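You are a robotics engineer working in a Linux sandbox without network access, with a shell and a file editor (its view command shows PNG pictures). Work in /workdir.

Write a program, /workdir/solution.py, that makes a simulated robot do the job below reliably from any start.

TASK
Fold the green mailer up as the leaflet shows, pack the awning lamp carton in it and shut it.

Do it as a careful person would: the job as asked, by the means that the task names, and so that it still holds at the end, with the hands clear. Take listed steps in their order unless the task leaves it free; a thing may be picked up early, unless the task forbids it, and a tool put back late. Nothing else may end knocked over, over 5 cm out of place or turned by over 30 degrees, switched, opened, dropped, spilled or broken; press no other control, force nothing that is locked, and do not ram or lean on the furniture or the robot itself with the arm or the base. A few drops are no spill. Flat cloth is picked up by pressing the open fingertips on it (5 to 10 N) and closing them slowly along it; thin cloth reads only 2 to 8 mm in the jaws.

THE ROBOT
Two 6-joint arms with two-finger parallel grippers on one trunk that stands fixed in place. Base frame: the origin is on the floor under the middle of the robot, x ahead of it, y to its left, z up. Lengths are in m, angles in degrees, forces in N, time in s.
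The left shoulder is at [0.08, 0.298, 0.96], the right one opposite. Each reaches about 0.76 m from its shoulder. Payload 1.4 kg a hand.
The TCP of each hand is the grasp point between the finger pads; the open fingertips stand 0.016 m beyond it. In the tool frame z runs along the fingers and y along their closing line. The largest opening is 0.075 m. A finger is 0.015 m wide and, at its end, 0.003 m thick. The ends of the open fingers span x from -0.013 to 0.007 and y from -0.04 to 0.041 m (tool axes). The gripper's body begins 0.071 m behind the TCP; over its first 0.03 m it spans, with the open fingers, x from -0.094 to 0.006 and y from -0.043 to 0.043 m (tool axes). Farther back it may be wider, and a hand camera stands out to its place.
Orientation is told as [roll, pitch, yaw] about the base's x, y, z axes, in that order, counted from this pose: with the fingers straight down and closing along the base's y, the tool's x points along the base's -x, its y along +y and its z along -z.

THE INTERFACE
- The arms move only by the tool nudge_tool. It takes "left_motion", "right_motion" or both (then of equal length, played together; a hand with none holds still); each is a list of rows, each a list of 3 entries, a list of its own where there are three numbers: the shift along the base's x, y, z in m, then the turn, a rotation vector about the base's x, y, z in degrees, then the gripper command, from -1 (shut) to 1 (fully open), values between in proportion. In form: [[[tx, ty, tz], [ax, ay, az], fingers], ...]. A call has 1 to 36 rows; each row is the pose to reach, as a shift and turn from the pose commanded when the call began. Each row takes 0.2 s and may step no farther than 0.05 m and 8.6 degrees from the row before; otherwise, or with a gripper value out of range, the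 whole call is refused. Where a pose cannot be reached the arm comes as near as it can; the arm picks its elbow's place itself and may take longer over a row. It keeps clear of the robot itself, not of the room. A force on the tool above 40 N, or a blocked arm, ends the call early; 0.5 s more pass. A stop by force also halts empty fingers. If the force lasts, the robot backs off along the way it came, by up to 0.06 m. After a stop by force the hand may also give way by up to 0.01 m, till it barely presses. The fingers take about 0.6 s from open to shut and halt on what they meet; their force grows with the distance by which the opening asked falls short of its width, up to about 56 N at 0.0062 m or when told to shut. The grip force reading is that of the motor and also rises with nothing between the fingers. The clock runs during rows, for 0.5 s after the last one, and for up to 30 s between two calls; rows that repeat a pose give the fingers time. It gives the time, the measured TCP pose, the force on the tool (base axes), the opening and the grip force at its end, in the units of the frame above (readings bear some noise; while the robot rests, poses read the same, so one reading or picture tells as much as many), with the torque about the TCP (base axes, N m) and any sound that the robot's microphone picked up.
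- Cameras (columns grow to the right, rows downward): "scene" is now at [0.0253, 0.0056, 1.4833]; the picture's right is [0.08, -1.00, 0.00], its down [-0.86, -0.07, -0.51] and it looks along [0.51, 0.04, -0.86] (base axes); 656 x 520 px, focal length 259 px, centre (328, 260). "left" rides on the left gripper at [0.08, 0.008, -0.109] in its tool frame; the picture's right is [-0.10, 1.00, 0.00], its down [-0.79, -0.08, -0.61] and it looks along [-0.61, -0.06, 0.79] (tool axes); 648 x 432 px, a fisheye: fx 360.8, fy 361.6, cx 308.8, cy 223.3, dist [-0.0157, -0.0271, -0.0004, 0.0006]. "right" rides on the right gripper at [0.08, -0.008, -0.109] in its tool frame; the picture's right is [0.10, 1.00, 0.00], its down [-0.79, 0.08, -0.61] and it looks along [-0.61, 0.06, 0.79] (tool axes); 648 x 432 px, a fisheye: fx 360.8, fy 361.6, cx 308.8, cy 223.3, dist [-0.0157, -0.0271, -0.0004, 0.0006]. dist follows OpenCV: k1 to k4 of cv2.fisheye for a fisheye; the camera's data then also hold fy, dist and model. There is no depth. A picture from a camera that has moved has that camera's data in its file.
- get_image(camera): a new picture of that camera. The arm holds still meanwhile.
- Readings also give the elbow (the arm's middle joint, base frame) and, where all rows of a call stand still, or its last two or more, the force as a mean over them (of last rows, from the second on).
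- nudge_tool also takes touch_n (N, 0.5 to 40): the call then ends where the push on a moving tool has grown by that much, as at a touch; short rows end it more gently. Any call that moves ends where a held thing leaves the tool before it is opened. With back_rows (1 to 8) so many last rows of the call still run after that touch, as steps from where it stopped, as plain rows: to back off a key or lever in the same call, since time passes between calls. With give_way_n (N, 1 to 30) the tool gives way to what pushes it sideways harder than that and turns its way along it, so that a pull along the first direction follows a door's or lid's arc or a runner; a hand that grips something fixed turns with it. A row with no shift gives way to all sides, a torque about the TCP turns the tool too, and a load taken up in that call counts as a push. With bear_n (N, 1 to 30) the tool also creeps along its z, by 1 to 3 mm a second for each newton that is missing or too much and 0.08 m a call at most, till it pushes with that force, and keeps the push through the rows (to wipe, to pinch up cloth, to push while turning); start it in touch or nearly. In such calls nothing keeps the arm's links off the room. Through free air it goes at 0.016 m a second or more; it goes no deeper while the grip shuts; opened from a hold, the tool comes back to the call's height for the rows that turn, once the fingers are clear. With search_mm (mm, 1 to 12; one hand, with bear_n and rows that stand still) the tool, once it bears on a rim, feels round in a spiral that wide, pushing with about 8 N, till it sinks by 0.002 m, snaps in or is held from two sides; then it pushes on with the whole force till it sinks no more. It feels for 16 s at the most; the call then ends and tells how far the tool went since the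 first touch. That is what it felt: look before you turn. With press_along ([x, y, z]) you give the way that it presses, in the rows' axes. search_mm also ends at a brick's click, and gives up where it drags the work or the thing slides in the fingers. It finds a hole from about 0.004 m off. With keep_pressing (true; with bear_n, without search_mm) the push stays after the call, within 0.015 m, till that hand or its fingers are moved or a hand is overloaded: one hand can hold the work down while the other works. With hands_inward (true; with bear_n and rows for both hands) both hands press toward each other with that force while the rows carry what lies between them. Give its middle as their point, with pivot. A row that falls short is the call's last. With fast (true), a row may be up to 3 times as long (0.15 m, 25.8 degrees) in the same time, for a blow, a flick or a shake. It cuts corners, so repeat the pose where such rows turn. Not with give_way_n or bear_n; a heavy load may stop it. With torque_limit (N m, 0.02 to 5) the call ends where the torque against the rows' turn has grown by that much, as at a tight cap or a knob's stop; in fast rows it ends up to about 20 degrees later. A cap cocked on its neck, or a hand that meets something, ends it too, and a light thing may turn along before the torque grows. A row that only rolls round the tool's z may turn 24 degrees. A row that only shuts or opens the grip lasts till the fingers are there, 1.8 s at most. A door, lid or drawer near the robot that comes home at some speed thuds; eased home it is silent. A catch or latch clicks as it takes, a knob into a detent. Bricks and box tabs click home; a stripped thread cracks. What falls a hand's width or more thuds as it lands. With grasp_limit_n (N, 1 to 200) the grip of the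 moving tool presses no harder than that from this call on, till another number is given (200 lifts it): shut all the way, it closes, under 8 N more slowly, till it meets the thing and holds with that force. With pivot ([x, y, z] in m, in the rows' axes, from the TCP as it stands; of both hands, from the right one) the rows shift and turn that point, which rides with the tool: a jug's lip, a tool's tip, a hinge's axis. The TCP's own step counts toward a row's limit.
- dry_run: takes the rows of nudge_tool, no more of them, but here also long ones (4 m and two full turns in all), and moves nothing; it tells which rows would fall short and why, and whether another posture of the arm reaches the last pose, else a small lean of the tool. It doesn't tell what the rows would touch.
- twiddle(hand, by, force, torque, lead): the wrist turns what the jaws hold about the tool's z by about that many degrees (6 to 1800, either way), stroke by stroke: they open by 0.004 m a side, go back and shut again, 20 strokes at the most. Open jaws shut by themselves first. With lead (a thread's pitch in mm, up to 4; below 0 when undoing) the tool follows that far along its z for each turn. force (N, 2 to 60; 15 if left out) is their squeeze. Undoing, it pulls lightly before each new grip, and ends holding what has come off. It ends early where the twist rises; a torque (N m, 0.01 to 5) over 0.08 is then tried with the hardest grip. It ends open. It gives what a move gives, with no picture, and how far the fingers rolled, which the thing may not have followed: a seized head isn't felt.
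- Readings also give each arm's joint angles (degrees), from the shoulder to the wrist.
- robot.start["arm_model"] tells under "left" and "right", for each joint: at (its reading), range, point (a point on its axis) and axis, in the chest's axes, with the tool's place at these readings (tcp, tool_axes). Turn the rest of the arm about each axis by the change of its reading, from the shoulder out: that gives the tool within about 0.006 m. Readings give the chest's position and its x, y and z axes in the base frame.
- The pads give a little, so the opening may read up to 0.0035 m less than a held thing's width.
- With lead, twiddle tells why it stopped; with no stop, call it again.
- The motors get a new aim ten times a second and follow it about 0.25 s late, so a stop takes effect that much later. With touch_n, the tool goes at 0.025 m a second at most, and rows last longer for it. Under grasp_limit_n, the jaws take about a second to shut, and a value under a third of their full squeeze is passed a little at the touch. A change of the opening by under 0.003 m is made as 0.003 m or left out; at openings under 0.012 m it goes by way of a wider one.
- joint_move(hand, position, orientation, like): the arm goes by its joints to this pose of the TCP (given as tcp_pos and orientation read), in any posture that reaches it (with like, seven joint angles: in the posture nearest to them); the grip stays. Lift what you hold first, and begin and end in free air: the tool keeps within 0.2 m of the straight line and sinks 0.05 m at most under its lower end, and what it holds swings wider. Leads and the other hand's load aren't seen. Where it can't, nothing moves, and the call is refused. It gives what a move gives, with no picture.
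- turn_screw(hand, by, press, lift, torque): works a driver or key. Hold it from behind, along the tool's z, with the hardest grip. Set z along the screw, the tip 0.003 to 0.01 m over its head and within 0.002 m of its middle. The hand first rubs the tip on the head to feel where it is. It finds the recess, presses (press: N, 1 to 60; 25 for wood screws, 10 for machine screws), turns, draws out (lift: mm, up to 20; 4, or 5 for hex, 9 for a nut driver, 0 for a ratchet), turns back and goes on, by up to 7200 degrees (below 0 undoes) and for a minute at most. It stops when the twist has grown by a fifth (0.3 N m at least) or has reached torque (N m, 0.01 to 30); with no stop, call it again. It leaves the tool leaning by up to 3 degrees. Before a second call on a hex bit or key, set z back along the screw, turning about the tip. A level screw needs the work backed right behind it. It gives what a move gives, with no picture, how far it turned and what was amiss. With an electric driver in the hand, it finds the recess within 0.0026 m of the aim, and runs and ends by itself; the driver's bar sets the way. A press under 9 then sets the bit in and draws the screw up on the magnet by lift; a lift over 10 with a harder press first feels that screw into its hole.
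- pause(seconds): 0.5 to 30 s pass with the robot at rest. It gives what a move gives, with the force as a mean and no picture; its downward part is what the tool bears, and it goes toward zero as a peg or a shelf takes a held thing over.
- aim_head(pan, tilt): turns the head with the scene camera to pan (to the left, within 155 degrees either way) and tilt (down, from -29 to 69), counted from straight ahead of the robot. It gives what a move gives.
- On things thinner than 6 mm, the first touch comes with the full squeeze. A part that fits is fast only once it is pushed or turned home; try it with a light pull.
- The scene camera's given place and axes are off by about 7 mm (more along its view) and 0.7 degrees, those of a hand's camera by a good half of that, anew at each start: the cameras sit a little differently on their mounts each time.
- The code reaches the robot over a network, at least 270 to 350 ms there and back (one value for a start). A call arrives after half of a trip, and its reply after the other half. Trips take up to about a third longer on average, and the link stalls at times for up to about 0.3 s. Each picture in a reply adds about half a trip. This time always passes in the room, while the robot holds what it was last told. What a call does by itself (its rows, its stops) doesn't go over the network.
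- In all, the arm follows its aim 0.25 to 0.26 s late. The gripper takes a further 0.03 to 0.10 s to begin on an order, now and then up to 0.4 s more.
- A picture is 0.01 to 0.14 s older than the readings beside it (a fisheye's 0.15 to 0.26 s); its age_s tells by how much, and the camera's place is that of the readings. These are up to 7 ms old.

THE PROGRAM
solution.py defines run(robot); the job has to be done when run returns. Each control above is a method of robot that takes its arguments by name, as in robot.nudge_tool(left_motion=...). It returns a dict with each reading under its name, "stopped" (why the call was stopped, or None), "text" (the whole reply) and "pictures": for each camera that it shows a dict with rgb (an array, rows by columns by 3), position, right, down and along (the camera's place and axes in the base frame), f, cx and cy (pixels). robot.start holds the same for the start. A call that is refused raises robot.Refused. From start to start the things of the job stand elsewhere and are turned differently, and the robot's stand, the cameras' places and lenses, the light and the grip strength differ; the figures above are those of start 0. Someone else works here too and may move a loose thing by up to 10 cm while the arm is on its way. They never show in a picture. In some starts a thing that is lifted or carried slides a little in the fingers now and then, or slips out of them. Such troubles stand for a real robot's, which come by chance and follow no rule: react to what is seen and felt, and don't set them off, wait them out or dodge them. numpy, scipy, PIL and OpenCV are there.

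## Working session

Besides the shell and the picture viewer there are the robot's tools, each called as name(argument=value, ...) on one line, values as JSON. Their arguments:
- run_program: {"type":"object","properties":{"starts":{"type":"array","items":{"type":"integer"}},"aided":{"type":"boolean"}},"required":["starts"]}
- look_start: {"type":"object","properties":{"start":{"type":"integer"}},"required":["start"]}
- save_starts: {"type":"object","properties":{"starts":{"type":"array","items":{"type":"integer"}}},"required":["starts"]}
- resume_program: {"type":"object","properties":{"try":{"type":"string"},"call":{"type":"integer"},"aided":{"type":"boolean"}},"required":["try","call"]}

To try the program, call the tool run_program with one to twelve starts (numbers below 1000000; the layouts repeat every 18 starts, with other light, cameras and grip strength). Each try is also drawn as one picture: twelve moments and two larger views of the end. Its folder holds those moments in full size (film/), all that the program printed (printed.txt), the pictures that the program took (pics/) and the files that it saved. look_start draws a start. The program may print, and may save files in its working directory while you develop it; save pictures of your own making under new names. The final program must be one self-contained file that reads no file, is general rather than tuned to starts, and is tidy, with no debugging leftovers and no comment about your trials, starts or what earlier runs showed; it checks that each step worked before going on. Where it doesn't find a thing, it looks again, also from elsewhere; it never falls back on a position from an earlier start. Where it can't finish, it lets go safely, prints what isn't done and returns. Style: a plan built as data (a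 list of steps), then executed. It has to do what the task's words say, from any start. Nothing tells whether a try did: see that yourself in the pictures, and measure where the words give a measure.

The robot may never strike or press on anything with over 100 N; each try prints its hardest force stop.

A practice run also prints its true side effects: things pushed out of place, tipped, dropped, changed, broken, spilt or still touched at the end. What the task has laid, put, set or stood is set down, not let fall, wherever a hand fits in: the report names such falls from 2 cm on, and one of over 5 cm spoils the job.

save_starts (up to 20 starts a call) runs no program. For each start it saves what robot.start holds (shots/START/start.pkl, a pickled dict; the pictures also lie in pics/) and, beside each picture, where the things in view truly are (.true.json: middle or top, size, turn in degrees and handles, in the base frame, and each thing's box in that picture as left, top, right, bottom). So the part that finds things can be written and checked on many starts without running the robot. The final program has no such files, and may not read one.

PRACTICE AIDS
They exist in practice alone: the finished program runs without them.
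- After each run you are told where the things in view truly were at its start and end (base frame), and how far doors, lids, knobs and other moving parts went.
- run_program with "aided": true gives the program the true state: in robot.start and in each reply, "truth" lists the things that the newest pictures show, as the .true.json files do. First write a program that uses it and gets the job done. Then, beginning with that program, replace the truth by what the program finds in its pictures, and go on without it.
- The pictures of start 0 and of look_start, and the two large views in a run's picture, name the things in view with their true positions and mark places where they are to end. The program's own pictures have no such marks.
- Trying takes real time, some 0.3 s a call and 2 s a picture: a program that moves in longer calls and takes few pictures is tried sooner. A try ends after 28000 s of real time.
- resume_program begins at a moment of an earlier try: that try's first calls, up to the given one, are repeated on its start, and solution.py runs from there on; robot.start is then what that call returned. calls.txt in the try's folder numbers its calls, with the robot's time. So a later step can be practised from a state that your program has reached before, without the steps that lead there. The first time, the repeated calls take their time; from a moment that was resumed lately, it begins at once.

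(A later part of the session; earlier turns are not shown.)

run_program(starts=[108,109,110,111,112,113,114,115,116], aided=true)

```text
start 108: the program ran to its end; ended at 9 s after 6 calls; force stops 0; side effects: none; picture: runs/036_start108/film.png
truly, at the start (base frame, m): green mailer middle [0.394, 0.272, 0.741], turned -82.0 degrees; awning lamp carton middle [0.582, -0.269, 0.756], turned -59.0 degrees; green mailer inside top [0.397, 0.273, 0.743], turned -82.0 degrees; green mailer front wall middle [0.297, 0.259, 0.741], turned to 0.0 degrees (shut 90.0, open 0.0); green mailer left front ear middle [0.279, 0.393, 0.741], turned to -0.0 degrees (shut 90.0, open 0.0); green mailer right front ear middle [0.316, 0.125, 0.741], turned to -0.0 degrees (shut 90.0, open 0.0); green mailer left outer wall middle [0.374, 0.411, 0.741], turned to 0.0 degrees (shut 90.0, open 0.0); green mailer right outer wall middle [0.413, 0.134, 0.741], turned to 0.0 degrees (shut 90.0, open 0.0); green mailer back wall middle [0.491, 0.286, 0.741], turned to -0.0 degrees (shut 90.0, open 0.0); green mailer left wall top middle [0.37, 0.446, 0.741], turned to 0.0 degrees (shut 90.0, open 0.0); green mailer right wall top middle [0.418, 0.099, 0.741], turned to 0.0 degrees (shut 90.0, open 0.0); green mailer left inner wall middle [0.365, 0.48, 0.741], turned to 0.0 degrees (shut 90.0, open 0.0); green mailer right inner wall middle [0.422, 0.065, 0.741], turned to 0.0 degrees (shut 90.0, open 0.0); green mailer left back ear middle [0.471, 0.419, 0.741], turned to 0.0 degrees (shut 90.0, open 0.0); green mailer right back ear middle [0.508, 0.152, 0.741], turned to 0.0 degrees (shut 90.0, open 0.0); green mailer lid middle [0.586, 0.299, 0.741],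 turned to -0.0 degrees (shut 90.0, open 0.0)
truly, at the end (base frame, m): green mailer middle [0.394, 0.272, 0.741], turned -82.0 degrees; awning lamp carton middle [0.582, -0.269, 0.756], turned -59.0 degrees; green mailer inside top [0.397, 0.273, 0.743], turned -82.0 degrees; green mailer left inner wall middle [0.365, 0.48, 0.741], turned to 0.0 degrees (shut 90.0, open 0.0); green mailer left front ear middle [0.279, 0.393, 0.741], turned to -0.0 degrees (shut 90.0, open 0.0); green mailer left wall top middle [0.37, 0.446, 0.741], turned to 0.0 degrees (shut 90.0, open 0.0); green mailer left outer wall middle [0.374, 0.411, 0.741], turned to 0.0 degrees (shut 90.0, open 0.0); green mailer left back ear middle [0.471, 0.419, 0.741], turned to 0.0 degrees (shut 90.0, open 0.0); green mailer front wall middle [0.297, 0.259, 0.741], turned to 0.0 degrees (shut 90.0, open 0.0); green mailer left lid wing middle [0.571, 0.419, 0.741], turned to 0.0 degrees (shut 90.0, open 0.0); green mailer back wall middle [0.491, 0.286, 0.741], turned to -0.0 degrees (shut 90.0, open 0.0)
truly, parts that move: green mailer front wall turns from 90 (shut) to 0 (open) degrees: 0 at the start, 0 to 0 on the way, 0 at the end; green mailer left front ear turns from 90 (shut) to 0 (open) degrees: -0 at the start, -0 to -0 on the way, -0 at the end; green mailer right front ear turns from 90 (shut) to 0 (open) degrees: -0 at the start, -0 to -0 on the way, -0 at the end; green mailer left outer wall turns from 90 (shut) to 0 (open) degrees: 0 at the start, 0 to 0 on the way, 0 at the end; green mailer right outer wall turns from 90 (shut) to 0 (open) degrees: 0 at the start, 0 to 0 on the way, 0 at the end; green mailer back wall turns from 90 (shut) to 0 (open) degrees: -0 at the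 start, -0 to -0 on the way, -0 at the end; green mailer left wall top turns from 90 (shut) to 0 (open) degrees: 0 at the start, 0 to 0 on the way, 0 at the end; green mailer right wall top turns from 90 (shut) to 0 (open) degrees: 0 at the start, 0 to 0 on the way, 0 at the end

start 109: the program ran to its end; ended at 10 s after 6 calls; force stops 0; side effects: none; picture: runs/036_start109/film.png
truly, at the start (base frame, m): green mailer middle [0.399, -0.088, 0.741], turned -133.0 degrees; awning lamp carton middle [0.488, -0.597, 0.756], turned 157.0 degrees; green mailer inside top [0.402, -0.09, 0.743], turned -133.0 degrees; drill bit middle [0.322, -0.407, 0.743], turned -52.0 degrees; green mailer right back ear middle [0.379, -0.252, 0.741], turned to 0.0 degrees (shut 90.0, open 0.0); green mailer right lid wing middle [0.461, -0.309, 0.741], turned to 0.0 degrees (shut 90.0, open 0.0); green mailer right inner wall middle [0.257, -0.242, 0.741], turned to 0.0 degrees (shut 90.0, open 0.0); green mailer right wall top middle [0.28, -0.216, 0.741], turned to 0.0 degrees (shut 90.0, open 0.0); green mailer right outer wall middle [0.304, -0.191, 0.741], turned to 0.0 degrees (shut 90.0, open 0.0); green mailer back wall middle [0.471, -0.154, 0.741], turned to -0.0 degrees (shut 90.0, open 0.0); green mailer lid middle [0.542, -0.219, 0.741], turned to -0.0 degrees (shut 90.0, open 0.0); green mailer right front ear middle [0.236, -0.121, 0.741], turned to -0.0 degrees (shut 90.0, open 0.0); green mailer tuck flap middle [0.61, -0.282, 0.741], turned to -0.0 degrees (shut 90.0, open 0.0); green mailer left front ear middle [0.419, 0.077, 0.741], turned to -0.0 degrees (shut 90.0, open 0.0); green mailer front wall middle [0.327, -0.021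, 0.741], turned to 0.0 degrees (shut 90.0, open 0.0); green mailer left lid wing middle [0.625, -0.132, 0.741], turned to 0.0 degrees (shut 90.0, open 0.0)
truly, at the end (base frame, m): green mailer middle [0.399, -0.088, 0.741], turned -133.0 degrees; awning lamp carton middle [0.488, -0.597, 0.756], turned 157.0 degrees; green mailer inside top [0.402, -0.09, 0.743], turned -133.0 degrees; drill bit middle [0.322, -0.407, 0.743], turned -52.0 degrees; green mailer right inner wall middle [0.257, -0.242, 0.741], turned to 0.0 degrees (shut 90.0, open 0.0); green mailer right back ear middle [0.379, -0.252, 0.741], turned to 0.0 degrees (shut 90.0, open 0.0); green mailer right wall top middle [0.28, -0.216, 0.741], turned to 0.0 degrees (shut 90.0, open 0.0); green mailer right lid wing middle [0.461, -0.309, 0.741], turned to 0.0 degrees (shut 90.0, open 0.0); green mailer right outer wall middle [0.304, -0.191, 0.741], turned to 0.0 degrees (shut 90.0, open 0.0); green mailer right front ear middle [0.236, -0.121, 0.741], turned to -0.0 degrees (shut 90.0, open 0.0)
truly, parts that move: green mailer right back ear turns from 90 (shut) to 0 (open) degrees: 0 at the start, 0 to 0 on the way, 0 at the end; green mailer right lid wing turns from 90 (shut) to 0 (open) degrees: 0 at the start, 0 to 0 on the way, 0 at the end; green mailer right inner wall turns from 90 (shut) to 0 (open) degrees: 0 at the start, 0 to 0 on the way, 0 at the end; green mailer right wall top turns from 90 (shut) to 0 (open) degrees: 0 at the start, 0 to 0 on the way, 0 at the end; green mailer right outer wall turns from 90 (shut) to 0 (open) degrees: 0 at the start, 0 to 0 on the way, 0 at the end; green mailer back wall turns from 90 (shut) to 0 (open) degrees: -0 at the start, -0 to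 -0 on the way, -0 at the end; green mailer lid turns from 90 (shut) to 0 (open) degrees: -0 at the start, -0 to -0 on the way, -0 at the end; green mailer right front ear turns from 90 (shut) to 0 (open) degrees: -0 at the start, -0 to -0 on the way, -0 at the end

start 110: the program ran to its end; ended at 9 s after 6 calls; force stops 0; side effects: none; picture: runs/036_start110/film.png
truly, at the start (base frame, m): green mailer middle [0.342, 0.139, 0.741], turned -78.0 degrees; awning lamp carton middle [0.614, -0.012, 0.756], turned 179.0 degrees; green mailer inside top [0.346, 0.139, 0.743], turned -78.0 degrees; green mailer left outer wall middle [0.314, 0.276, 0.741], turned to 0.0 degrees (shut 90.0, open 0.0); green mailer left wall top middle [0.308, 0.31, 0.741], turned to 0.0 degrees (shut 90.0, open 0.0); green mailer left back ear middle [0.41, 0.29, 0.741], turned to 0.0 degrees (shut 90.0, open 0.0); green mailer back wall middle [0.439, 0.158, 0.741], turned to -0.0 degrees (shut 90.0, open 0.0); green mailer left front ear middle [0.221, 0.251, 0.741], turned to -0.0 degrees (shut 90.0, open 0.0); green mailer front wall middle [0.247, 0.119, 0.741], turned to 0.0 degrees (shut 90.0, open 0.0); green mailer left inner wall middle [0.301, 0.344, 0.741], turned to 0.0 degrees (shut 90.0, open 0.0); green mailer left lid wing middle [0.51, 0.296, 0.741], turned to 0.0 degrees (shut 90.0, open 0.0); green mailer lid middle [0.533, 0.177, 0.741], turned to -0.0 degrees (shut 90.0, open 0.0); green mailer right outer wall middle [0.37, 0.001, 0.741], turned to 0.0 degrees (shut 90.0, open 0.0); green mailer right back ear middle [0.464, 0.026, 0.741], turned to 0.0 degrees (shut 90.0, open 0.0); green mailer right front ear middle [0.274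, -0.013, 0.741], turned to -0.0 degrees (shut 90.0, open 0.0); green mailer right wall top middle [0.377, -0.033, 0.741], turned to 0.0 degrees (shut 90.0, open 0.0)
truly, at the end (base frame, m): green mailer middle [0.342, 0.139, 0.741], turned -78.0 degrees; awning lamp carton middle [0.614, -0.012, 0.756], turned 179.0 degrees; green mailer inside top [0.346, 0.139, 0.743], turned -78.0 degrees; green mailer left inner wall middle [0.301, 0.344, 0.741], turned to 0.0 degrees (shut 90.0, open 0.0); green mailer left wall top middle [0.308, 0.31, 0.741], turned to 0.0 degrees (shut 90.0, open 0.0); green mailer left outer wall middle [0.314, 0.276, 0.741], turned to 0.0 degrees (shut 90.0, open 0.0); green mailer left front ear middle [0.221, 0.251, 0.741], turned to -0.0 degrees (shut 90.0, open 0.0); green mailer left back ear middle [0.41, 0.29, 0.741], turned to 0.0 degrees (shut 90.0, open 0.0); green mailer left lid wing middle [0.51, 0.296, 0.741], turned to 0.0 degrees (shut 90.0, open 0.0)
truly, parts that move: green mailer left outer wall turns from 90 (shut) to 0 (open) degrees: 0 at the start, 0 to 0 on the way, 0 at the end; green mailer left wall top turns from 90 (shut) to 0 (open) degrees: 0 at the start, 0 to 0 on the way, 0 at the end; green mailer left back ear turns from 90 (shut) to 0 (open) degrees: 0 at the start, 0 to 0 on the way, 0 at the end; green mailer back wall turns from 90 (shut) to 0 (open) degrees: -0 at the start, -0 to -0 on the way, -0 at the end; green mailer left front ear turns from 90 (shut) to 0 (open) degrees: -0 at the start, -0 to -0 on the way, -0 at the end; green mailer front wall turns from 90 (shut) to 0 (open) degrees: 0 at the start, 0 to 0 on the way, 0 at the end; green mailer left inner wall turns from 90 (shut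) to 0 (open) degrees: 0 at the start, 0 to 0 on the way, 0 at the end; green mailer left lid wing turns from 90 (shut) to 0 (open) degrees: 0 at the start, 0 to 0 on the way, 0 at the end

start 111: the program ran to its end; ended at 8 s after 6 calls; force stops 0; side effects: none; picture: runs/036_start111/film.png
truly, at the start (base frame, m): green mailer middle [0.388, 0.231, 0.741], turned -101.0 degrees; awning lamp carton middle [0.63, -0.025, 0.756], turned -13.0 degrees; green mailer inside top [0.392, 0.23, 0.743], turned -101.0 degrees; green mailer left front ear middle [0.317, 0.381, 0.741], turned to -0.0 degrees (shut 90.0, open 0.0); green mailer left outer wall middle [0.414, 0.369, 0.741], turned to 0.0 degrees (shut 90.0, open 0.0); green mailer front wall middle [0.292, 0.249, 0.741], turned to 0.0 degrees (shut 90.0, open 0.0); green mailer left wall top middle [0.42, 0.403, 0.741], turned to 0.0 degrees (shut 90.0, open 0.0); green mailer left inner wall middle [0.426, 0.437, 0.741], turned to 0.0 degrees (shut 90.0, open 0.0); green mailer left back ear middle [0.508, 0.346, 0.741], turned to 0.0 degrees (shut 90.0, open 0.0); green mailer back wall middle [0.484, 0.213, 0.741], turned to -0.0 degrees (shut 90.0, open 0.0); green mailer right front ear middle [0.268, 0.116, 0.741], turned to -0.0 degrees (shut 90.0, open 0.0); green mailer right outer wall middle [0.362, 0.093, 0.741], turned to 0.0 degrees (shut 90.0, open 0.0); green mailer left lid wing middle [0.603, 0.314, 0.741], turned to 0.0 degrees (shut 90.0, open 0.0); green mailer lid middle [0.579, 0.195, 0.741], turned to -0.0 degrees (shut 90.0, open 0.0); green mailer right back ear middle [0.458, 0.081, 0.741], turned to 0.0 degrees (shut 90.0, open 0.0); green mailer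 right wall top middle [0.356, 0.059, 0.741], turned to 0.0 degrees (shut 90.0, open 0.0)
truly, at the end (base frame, m): green mailer middle [0.388, 0.231, 0.741], turned -101.0 degrees; awning lamp carton middle [0.63, -0.025, 0.756], turned -13.0 degrees; green mailer inside top [0.392, 0.23, 0.743], turned -101.0 degrees; green mailer left front ear middle [0.317, 0.381, 0.741], turned to -0.0 degrees (shut 90.0, open 0.0); green mailer left inner wall middle [0.426, 0.437, 0.741], turned to 0.0 degrees (shut 90.0, open 0.0); green mailer left wall top middle [0.42, 0.403, 0.741], turned to 0.0 degrees (shut 90.0, open 0.0); green mailer left outer wall middle [0.414, 0.369, 0.741], turned to 0.0 degrees (shut 90.0, open 0.0); green mailer front wall middle [0.292, 0.249, 0.741], turned to 0.0 degrees (shut 90.0, open 0.0); green mailer left back ear middle [0.508, 0.346, 0.741], turned to 0.0 degrees (shut 90.0, open 0.0)
truly, parts that move: green mailer left front ear turns from 90 (shut) to 0 (open) degrees: -0 at the start, -0 to -0 on the way, -0 at the end; green mailer left outer wall turns from 90 (shut) to 0 (open) degrees: 0 at the start, 0 to 0 on the way, 0 at the end; green mailer front wall turns from 90 (shut) to 0 (open) degrees: 0 at the start, 0 to 0 on the way, 0 at the end; green mailer left wall top turns from 90 (shut) to 0 (open) degrees: 0 at the start, 0 to 0 on the way, 0 at the end; green mailer left inner wall turns from 90 (shut) to 0 (open) degrees: 0 at the start, 0 to 0 on the way, 0 at the end; green mailer left back ear turns from 90 (shut) to 0 (open) degrees: 0 at the start, 0 to 0 on the way, 0 at the end; green mailer back wall turns from 90 (shut) to 0 (open) degrees: -0 at the start, -0 to -0 on the way, -0 at the end; green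 mailer right front ear turns from 90 (shut) to 0 (open) degrees: -0 at the start, -0 to -0 on the way, -0 at the end

start 112: the program ran to its end; ended at 10 s after 6 calls; force stops 0; side effects: none; picture: runs/036_start112/film.png
truly, at the start (base frame, m): green mailer middle [0.422, 0.079, 0.741], turned -110.0 degrees; awning lamp carton middle [0.738, -0.245, 0.756], turned -81.0 degrees; green mailer inside top [0.426, 0.078, 0.743], turned -110.0 degrees; green mailer front wall middle [0.33, 0.112, 0.741], turned to 0.0 degrees (shut 90.0, open 0.0); green mailer right front ear middle [0.286, -0.016, 0.741], turned to -0.0 degrees (shut 90.0, open 0.0); green mailer left front ear middle [0.376, 0.239, 0.741], turned to -0.0 degrees (shut 90.0, open 0.0); green mailer right outer wall middle [0.376, -0.053, 0.741], turned to 0.0 degrees (shut 90.0, open 0.0); green mailer left outer wall middle [0.469, 0.211, 0.741], turned to 0.0 degrees (shut 90.0, open 0.0); green mailer right wall top middle [0.364, -0.086, 0.741], turned to 0.0 degrees (shut 90.0, open 0.0); green mailer left wall top middle [0.481, 0.244, 0.741], turned to 0.0 degrees (shut 90.0, open 0.0); green mailer back wall middle [0.515, 0.046, 0.741], turned to -0.0 degrees (shut 90.0, open 0.0); green mailer right inner wall middle [0.352, -0.118, 0.741], turned to 0.0 degrees (shut 90.0, open 0.0); green mailer left inner wall middle [0.492, 0.276, 0.741], turned to 0.0 degrees (shut 90.0, open 0.0); green mailer right back ear middle [0.468, -0.08, 0.741], turned to 0.0 degrees (shut 90.0, open 0.0); green mailer left back ear middle [0.559, 0.174, 0.741], turned to 0.0 degrees (shut 90.0, open 0.0); green mailer lid middle [0.606, 0.014, 0.741], turned to -0.0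 degrees (shut 90.0, open 0.0)
truly, at the end (base frame, m): green mailer middle [0.422, 0.079, 0.741], turned -110.0 degrees; awning lamp carton middle [0.738, -0.245, 0.756], turned -81.0 degrees; green mailer inside top [0.426, 0.078, 0.743], turned -110.0 degrees; green mailer left front ear middle [0.376, 0.239, 0.741], turned to -0.0 degrees (shut 90.0, open 0.0); green mailer left inner wall middle [0.492, 0.276, 0.741], turned to 0.0 degrees (shut 90.0, open 0.0); green mailer left wall top middle [0.481, 0.244, 0.741], turned to 0.0 degrees (shut 90.0, open 0.0); green mailer left outer wall middle [0.469, 0.211, 0.741], turned to 0.0 degrees (shut 90.0, open 0.0)
truly, parts that move: green mailer front wall turns from 90 (shut) to 0 (open) degrees: 0 at the start, 0 to 0 on the way, 0 at the end; green mailer right front ear turns from 90 (shut) to 0 (open) degrees: -0 at the start, -0 to -0 on the way, -0 at the end; green mailer left front ear turns from 90 (shut) to 0 (open) degrees: -0 at the start, -0 to -0 on the way, -0 at the end; green mailer right outer wall turns from 90 (shut) to 0 (open) degrees: 0 at the start, 0 to 0 on the way, 0 at the end; green mailer left outer wall turns from 90 (shut) to 0 (open) degrees: 0 at the start, 0 to 0 on the way, 0 at the end; green mailer right wall top turns from 90 (shut) to 0 (open) degrees: 0 at the start, 0 to 0 on the way, 0 at the end; green mailer left wall top turns from 90 (shut) to 0 (open) degrees: 0 at the start, 0 to 0 on the way, 0 at the end; green mailer back wall turns from 90 (shut) to 0 (open) degrees: -0 at the start, -0 to -0 on the way, -0 at the end

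start 113: the program ran to its end; ended at 8 s after 6 calls; force stops 0; side effects: none; picture: runs/036_start113/film.png
truly, at the start (base frame, m): green mailer middle [0.271, 0.166, 0.741], turned -77.0 degrees; awning lamp carton middle [0.522, -0.092, 0.756], turned 15.0 degrees; green mailer inside top [0.275, 0.167, 0.743], turned -77.0 degrees; green mailer left back ear middle [0.335, 0.319, 0.741], turned to 0.0 degrees (shut 90.0, open 0.0); green mailer left lid wing middle [0.435, 0.327, 0.741], turned to 0.0 degrees (shut 90.0, open 0.0); green mailer back wall middle [0.366, 0.188, 0.741], turned to -0.0 degrees (shut 90.0, open 0.0); green mailer left outer wall middle [0.239, 0.303, 0.741], turned to 0.0 degrees (shut 90.0, open 0.0); green mailer lid middle [0.46, 0.21, 0.741], turned to -0.0 degrees (shut 90.0, open 0.0); green mailer left wall top middle [0.232, 0.337, 0.741], turned to 0.0 degrees (shut 90.0, open 0.0); green mailer left inner wall middle [0.224, 0.37, 0.741], turned to 0.0 degrees (shut 90.0, open 0.0); green mailer tuck flap middle [0.551, 0.23, 0.741], turned to -0.0 degrees (shut 90.0, open 0.0); green mailer left front ear middle [0.146, 0.276, 0.741], turned to -0.0 degrees (shut 90.0, open 0.0); green mailer right lid wing middle [0.489, 0.092, 0.741], turned to 0.0 degrees (shut 90.0, open 0.0); green mailer right back ear middle [0.395, 0.056, 0.741], turned to 0.0 degrees (shut 90.0, open 0.0); green mailer front wall middle [0.175, 0.144, 0.741], turned to 0.0 degrees (shut 90.0, open 0.0); drill bit middle [0.415, -0.16, 0.743], turned -7.0 degrees
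truly, at the end (base frame, m): green mailer middle [0.271, 0.166, 0.741], turned -77.0 degrees; awning lamp carton middle [0.522, -0.092, 0.756], turned 15.0 degrees; green mailer inside top [0.275, 0.167, 0.743], turned -77.0 degrees; green mailer left inner wall middle [0.224, 0.37, 0.741], turned to 0.0 degrees (shut 90.0, open 0.0); green mailer left wall top middle [0.232, 0.337, 0.741], turned to 0.0 degrees (shut 90.0, open 0.0); green mailer left outer wall middle [0.239, 0.303, 0.741], turned to 0.0 degrees (shut 90.0, open 0.0); green mailer left back ear middle [0.335, 0.319, 0.741], turned to 0.0 degrees (shut 90.0, open 0.0); green mailer left lid wing middle [0.435, 0.327, 0.741], turned to 0.0 degrees (shut 90.0, open 0.0); green mailer back wall middle [0.366, 0.188, 0.741], turned to -0.0 degrees (shut 90.0, open 0.0); green mailer front wall middle [0.175, 0.144, 0.741], turned to 0.0 degrees (shut 90.0, open 0.0); green mailer lid middle [0.46, 0.21, 0.741], turned to -0.0 degrees (shut 90.0, open 0.0)
truly, parts that move: green mailer left back ear turns from 90 (shut) to 0 (open) degrees: 0 at the start, 0 to 0 on the way, 0 at the end; green mailer left lid wing turns from 90 (shut) to 0 (open) degrees: 0 at the start, 0 to 0 on the way, 0 at the end; green mailer back wall turns from 90 (shut) to 0 (open) degrees: -0 at the start, -0 to -0 on the way, -0 at the end; green mailer left outer wall turns from 90 (shut) to 0 (open) degrees: 0 at the start, 0 to 0 on the way, 0 at the end; green mailer lid turns from 90 (shut) to 0 (open) degrees: -0 at the start, -0 to -0 on the way, -0 at the end; green mailer left wall top turns from 90 (shut) to 0 (open) degrees: 0 at the start, 0 to 0 on the way, 0 at the end; green mailer left inner wall turns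 from 90 (shut) to 0 (open) degrees: 0 at the start, 0 to 0 on the way, 0 at the end; green mailer tuck flap turns from 90 (shut) to 0 (open) degrees: -0 at the start, -0 to -0 on the way, -0 at the end

start 114: the program ran to its end; ended at 10 s after 6 calls; force stops 0; side effects: none; picture: runs/036_start114/film.png
truly, at the start (base frame, m): green mailer middle [0.261, 0.07, 0.741], turned -108.0 degrees; awning lamp carton middle [0.536, -0.078, 0.759], turned -94.0 degrees; green mailer inside top [0.265, 0.069, 0.743], turned -108.0 degrees; green mailer left outer wall middle [0.305, 0.203, 0.742], turned to -0.0 degrees (shut 90.0, open 0.0); green mailer left back ear middle [0.395, 0.167, 0.741], turned to 0.0 degrees (shut 90.0, open 0.0); green mailer left wall top middle [0.316, 0.236, 0.742], turned to -0.0 degrees (shut 90.0, open 0.0); green mailer right back ear middle [0.31, -0.089, 0.741], turned to 0.0 degrees (shut 90.0, open 0.0); green mailer back wall middle [0.354, 0.039, 0.741], turned to -0.0 degrees (shut 90.0, open 0.0); green mailer left inner wall middle [0.327, 0.268, 0.742], turned to -0.0 degrees (shut 90.0, open 0.0); green mailer left front ear middle [0.212, 0.228, 0.742], turned to -0.0 degrees (shut 90.0, open 0.0); green mailer right wall top middle [0.206, -0.096, 0.742], turned to -0.0 degrees (shut 90.0, open 0.0); green mailer right outer wall middle [0.217, -0.063, 0.741], turned to 0.0 degrees (shut 90.0, open 0.0); green mailer right lid wing middle [0.409, -0.106, 0.741], turned to 0.0 degrees (shut 90.0, open 0.0); green mailer front wall middle [0.168, 0.101, 0.742], turned to 0.0 degrees (shut 90.0, open 0.0); green mailer right inner wall middle [0.195, -0.129, 0.742], turned to -0.0 degrees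 (shut 90.0, open 0.0); drill bit middle [0.415, -0.21, 0.743], turned -7.0 degrees
truly, at the end (base frame, m): green mailer middle [0.261, 0.07, 0.741], turned -108.0 degrees; awning lamp carton middle [0.536, -0.078, 0.759], turned -94.0 degrees; green mailer inside top [0.265, 0.069, 0.743], turned -108.0 degrees; green mailer left inner wall middle [0.327, 0.268, 0.742], turned to -0.0 degrees (shut 90.0, open 0.0); green mailer left front ear middle [0.212, 0.228, 0.742], turned to -0.0 degrees (shut 90.0, open 0.0); green mailer left wall top middle [0.316, 0.236, 0.742], turned to -0.0 degrees (shut 90.0, open 0.0); green mailer left outer wall middle [0.305, 0.203, 0.742], turned to -0.0 degrees (shut 90.0, open 0.0); drill bit middle [0.415, -0.21, 0.743], turned -7.0 degrees; green mailer left back ear middle [0.395, 0.167, 0.741], turned to 0.0 degrees (shut 90.0, open 0.0)
truly, parts that move: green mailer left outer wall turns from 90 (shut) to 0 (open) degrees: -0 at the start, -0 to -0 on the way, -0 at the end; green mailer left back ear turns from 90 (shut) to 0 (open) degrees: 0 at the start, 0 to 0 on the way, 0 at the end; green mailer left wall top turns from 90 (shut) to 0 (open) degrees: -0 at the start, -0 to -0 on the way, -0 at the end; green mailer right back ear turns from 90 (shut) to 0 (open) degrees: 0 at the start, 0 to 0 on the way, 0 at the end; green mailer back wall turns from 90 (shut) to 0 (open) degrees: -0 at the start, -0 to -0 on the way, -0 at the end; green mailer left inner wall turns from 90 (shut) to 0 (open) degrees: -0 at the start, -0 to -0 on the way, -0 at the end; green mailer left front ear turns from 90 (shut) to 0 (open) degrees: -0 at the start, -0 to -0 on the way, -0 at the end; green mailer right wall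 top turns from 90 (shut) to 0 (open) degrees: -0 at the start, -0 to -0 on the way, -0 at the end

start 115: the program ran to its end; ended at 9 s after 6 calls; force stops 0; side effects: none; picture: runs/036_start115/film.png
truly, at the start (base frame, m): green mailer middle [0.347, 0.2, 0.741], turned -88.0 degrees; awning lamp carton middle [0.774, -0.127, 0.756], turned -43.0 degrees; green mailer inside top [0.351, 0.2, 0.743], turned -88.0 degrees; green mailer left outer wall middle [0.341, 0.34, 0.741], turned to 0.0 degrees (shut 90.0, open 0.0); green mailer front wall middle [0.249, 0.196, 0.741], turned to 0.0 degrees (shut 90.0, open 0.0); green mailer left front ear middle [0.244, 0.331, 0.741], turned to -0.0 degrees (shut 90.0, open 0.0); green mailer left wall top middle [0.339, 0.375, 0.741], turned to 0.0 degrees (shut 90.0, open 0.0); green mailer back wall middle [0.445, 0.204, 0.741], turned to -0.0 degrees (shut 90.0, open 0.0); green mailer left back ear middle [0.438, 0.339, 0.741], turned to 0.0 degrees (shut 90.0, open 0.0); green mailer left inner wall middle [0.338, 0.409, 0.741], turned to 0.0 degrees (shut 90.0, open 0.0); green mailer right outer wall middle [0.353, 0.06, 0.741], turned to 0.0 degrees (shut 90.0, open 0.0); green mailer lid middle [0.541, 0.208, 0.741], turned to -0.0 degrees (shut 90.0, open 0.0); green mailer right front ear middle [0.256, 0.061, 0.741], turned to -0.0 degrees (shut 90.0, open 0.0); green mailer left lid wing middle [0.538, 0.329, 0.741], turned to 0.0 degrees (shut 90.0, open 0.0); green mailer right back ear middle [0.449, 0.069, 0.741], turned to 0.0 degrees (shut 90.0, open 0.0); green mailer right wall top middle [0.355, 0.025, 0.741], turned to 0.0 degrees (shut 90.0, open 0.0)
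truly, at the end (base frame, m): green mailer middle [0.347, 0.2, 0.741], turned -88.0 degrees; awning lamp carton middle [0.774, -0.127, 0.756], turned -43.0 degrees; green mailer inside top [0.351, 0.2, 0.743], turned -88.0 degrees; green mailer left inner wall middle [0.338, 0.409, 0.741], turned to 0.0 degrees (shut 90.0, open 0.0); green mailer left wall top middle [0.339, 0.375, 0.741], turned to 0.0 degrees (shut 90.0, open 0.0); green mailer left front ear middle [0.244, 0.331, 0.741], turned to -0.0 degrees (shut 90.0, open 0.0); green mailer left outer wall middle [0.341, 0.34, 0.741], turned to 0.0 degrees (shut 90.0, open 0.0); green mailer left back ear middle [0.438, 0.339, 0.741], turned to 0.0 degrees (shut 90.0, open 0.0); green mailer front wall middle [0.249, 0.196, 0.741], turned to 0.0 degrees (shut 90.0, open 0.0); green mailer left lid wing middle [0.538, 0.329, 0.741], turned to 0.0 degrees (shut 90.0, open 0.0); green mailer back wall middle [0.445, 0.204, 0.741], turned to -0.0 degrees (shut 90.0, open 0.0)
truly, parts that move: green mailer left outer wall turns from 90 (shut) to 0 (open) degrees: 0 at the start, 0 to 0 on the way, 0 at the end; green mailer front wall turns from 90 (shut) to 0 (open) degrees: 0 at the start, 0 to 0 on the way, 0 at the end; green mailer left front ear turns from 90 (shut) to 0 (open) degrees: -0 at the start, -0 to -0 on the way, -0 at the end; green mailer left wall top turns from 90 (shut) to 0 (open) degrees: 0 at the start, 0 to 0 on the way, 0 at the end; green mailer back wall turns from 90 (shut) to 0 (open) degrees: -0 at the start, -0 to -0 on the way, -0 at the end; green mailer left back ear turns from 90 (shut) to 0 (open) degrees: 0 at the start, 0 to 0 on the way, 0 at the end; green mailer left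 inner wall turns from 90 (shut) to 0 (open) degrees: 0 at the start, 0 to 0 on the way, 0 at the end; green mailer right outer wall turns from 90 (shut) to 0 (open) degrees: 0 at the start, 0 to 0 on the way, 0 at the end

start 116: the program ran to its end; ended at 8 s after 6 calls; force stops 0; side effects: none; picture: runs/036_start116/film.png
truly, at the start (base frame, m): green mailer middle [0.274, 0.272, 0.741], turned -112.0 degrees; awning lamp carton middle [0.669, -0.167, 0.756], turned 47.0 degrees; green mailer inside top [0.278, 0.27, 0.743], turned -112.0 degrees; green mailer left outer wall middle [0.326, 0.402, 0.741], turned to 0.0 degrees (shut 90.0, open 0.0); green mailer left wall top middle [0.339, 0.434, 0.741], turned to 0.0 degrees (shut 90.0, open 0.0); green mailer left inner wall middle [0.352, 0.466, 0.741], turned to 0.0 degrees (shut 90.0, open 0.0); green mailer left back ear middle [0.414, 0.361, 0.741], turned to 0.0 degrees (shut 90.0, open 0.0); green mailer left front ear middle [0.235, 0.433, 0.741], turned to -0.0 degrees (shut 90.0, open 0.0); green mailer back wall middle [0.365, 0.235, 0.741], turned to -0.0 degrees (shut 90.0, open 0.0); green mailer front wall middle [0.183, 0.308, 0.741], turned to 0.0 degrees (shut 90.0, open 0.0); green mailer left lid wing middle [0.501, 0.31, 0.741], turned to 0.0 degrees (shut 90.0, open 0.0); green mailer lid middle [0.454, 0.199, 0.741], turned to -0.0 degrees (shut 90.0, open 0.0); green mailer right outer wall middle [0.222, 0.142, 0.741], turned to 0.0 degrees (shut 90.0, open 0.0); green mailer right back ear middle [0.313, 0.111, 0.741], turned to 0.0 degrees (shut 90.0, open 0.0); green mailer right front ear middle [0.134, 0.183, 0.741], turned to -0.0 degrees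 (shut 90.0, open 0.0); drill bit middle [0.415, -0.06, 0.743], turned -7.0 degrees
truly, at the end (base frame, m): green mailer middle [0.274, 0.272, 0.741], turned -112.0 degrees; awning lamp carton middle [0.669, -0.167, 0.756], turned 47.0 degrees; green mailer inside top [0.278, 0.27, 0.743], turned -112.0 degrees; green mailer left front ear middle [0.235, 0.433, 0.741], turned to -0.0 degrees (shut 90.0, open 0.0); green mailer left inner wall middle [0.352, 0.466, 0.741], turned to 0.0 degrees (shut 90.0, open 0.0); green mailer left wall top middle [0.339, 0.434, 0.741], turned to 0.0 degrees (shut 90.0, open 0.0); green mailer left outer wall middle [0.326, 0.402, 0.741], turned to 0.0 degrees (shut 90.0, open 0.0); green mailer front wall middle [0.183, 0.308, 0.741], turned to 0.0 degrees (shut 90.0, open 0.0); green mailer left back ear middle [0.414, 0.361, 0.741], turned to 0.0 degrees (shut 90.0, open 0.0); green mailer back wall middle [0.365, 0.235, 0.741], turned to -0.0 degrees (shut 90.0, open 0.0); green mailer left lid wing middle [0.501, 0.31, 0.741], turned to 0.0 degrees (shut 90.0, open 0.0); green mailer right outer wall middle [0.222, 0.142, 0.741], turned to 0.0 degrees (shut 90.0, open 0.0)
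truly, parts that move: green mailer left outer wall turns from 90 (shut) to 0 (open) degrees: 0 at the start, 0 to 0 on the way, 0 at the end; green mailer left wall top turns from 90 (shut) to 0 (open) degrees: 0 at the start, 0 to 0 on the way, 0 at the end; green mailer left inner wall turns from 90 (shut) to 0 (open) degrees: 0 at the start, 0 to 0 on the way, 0 at the end; green mailer left back ear turns from 90 (shut) to 0 (open) degrees: 0 at the start, 0 to 0 on the way, 0 at the end; green mailer left front ear turns from 90 (shut) to 0 (open) degrees: -0 at the start, -0 to -0 on the way, -0 at the end; green mailer back wall turns from 90 (shut) to 0 (open) degrees: -0 at the start, -0 to -0 on the way, -0 at the end; green mailer front wall turns from 90 (shut) to 0 (open) degrees: 0 at the start, 0 to 0 on the way, 0 at the end; green mailer left lid wing turns from 90 (shut) to 0 (open) degrees: 0 at the start, 0 to 0 on the way, 0 at the end
```

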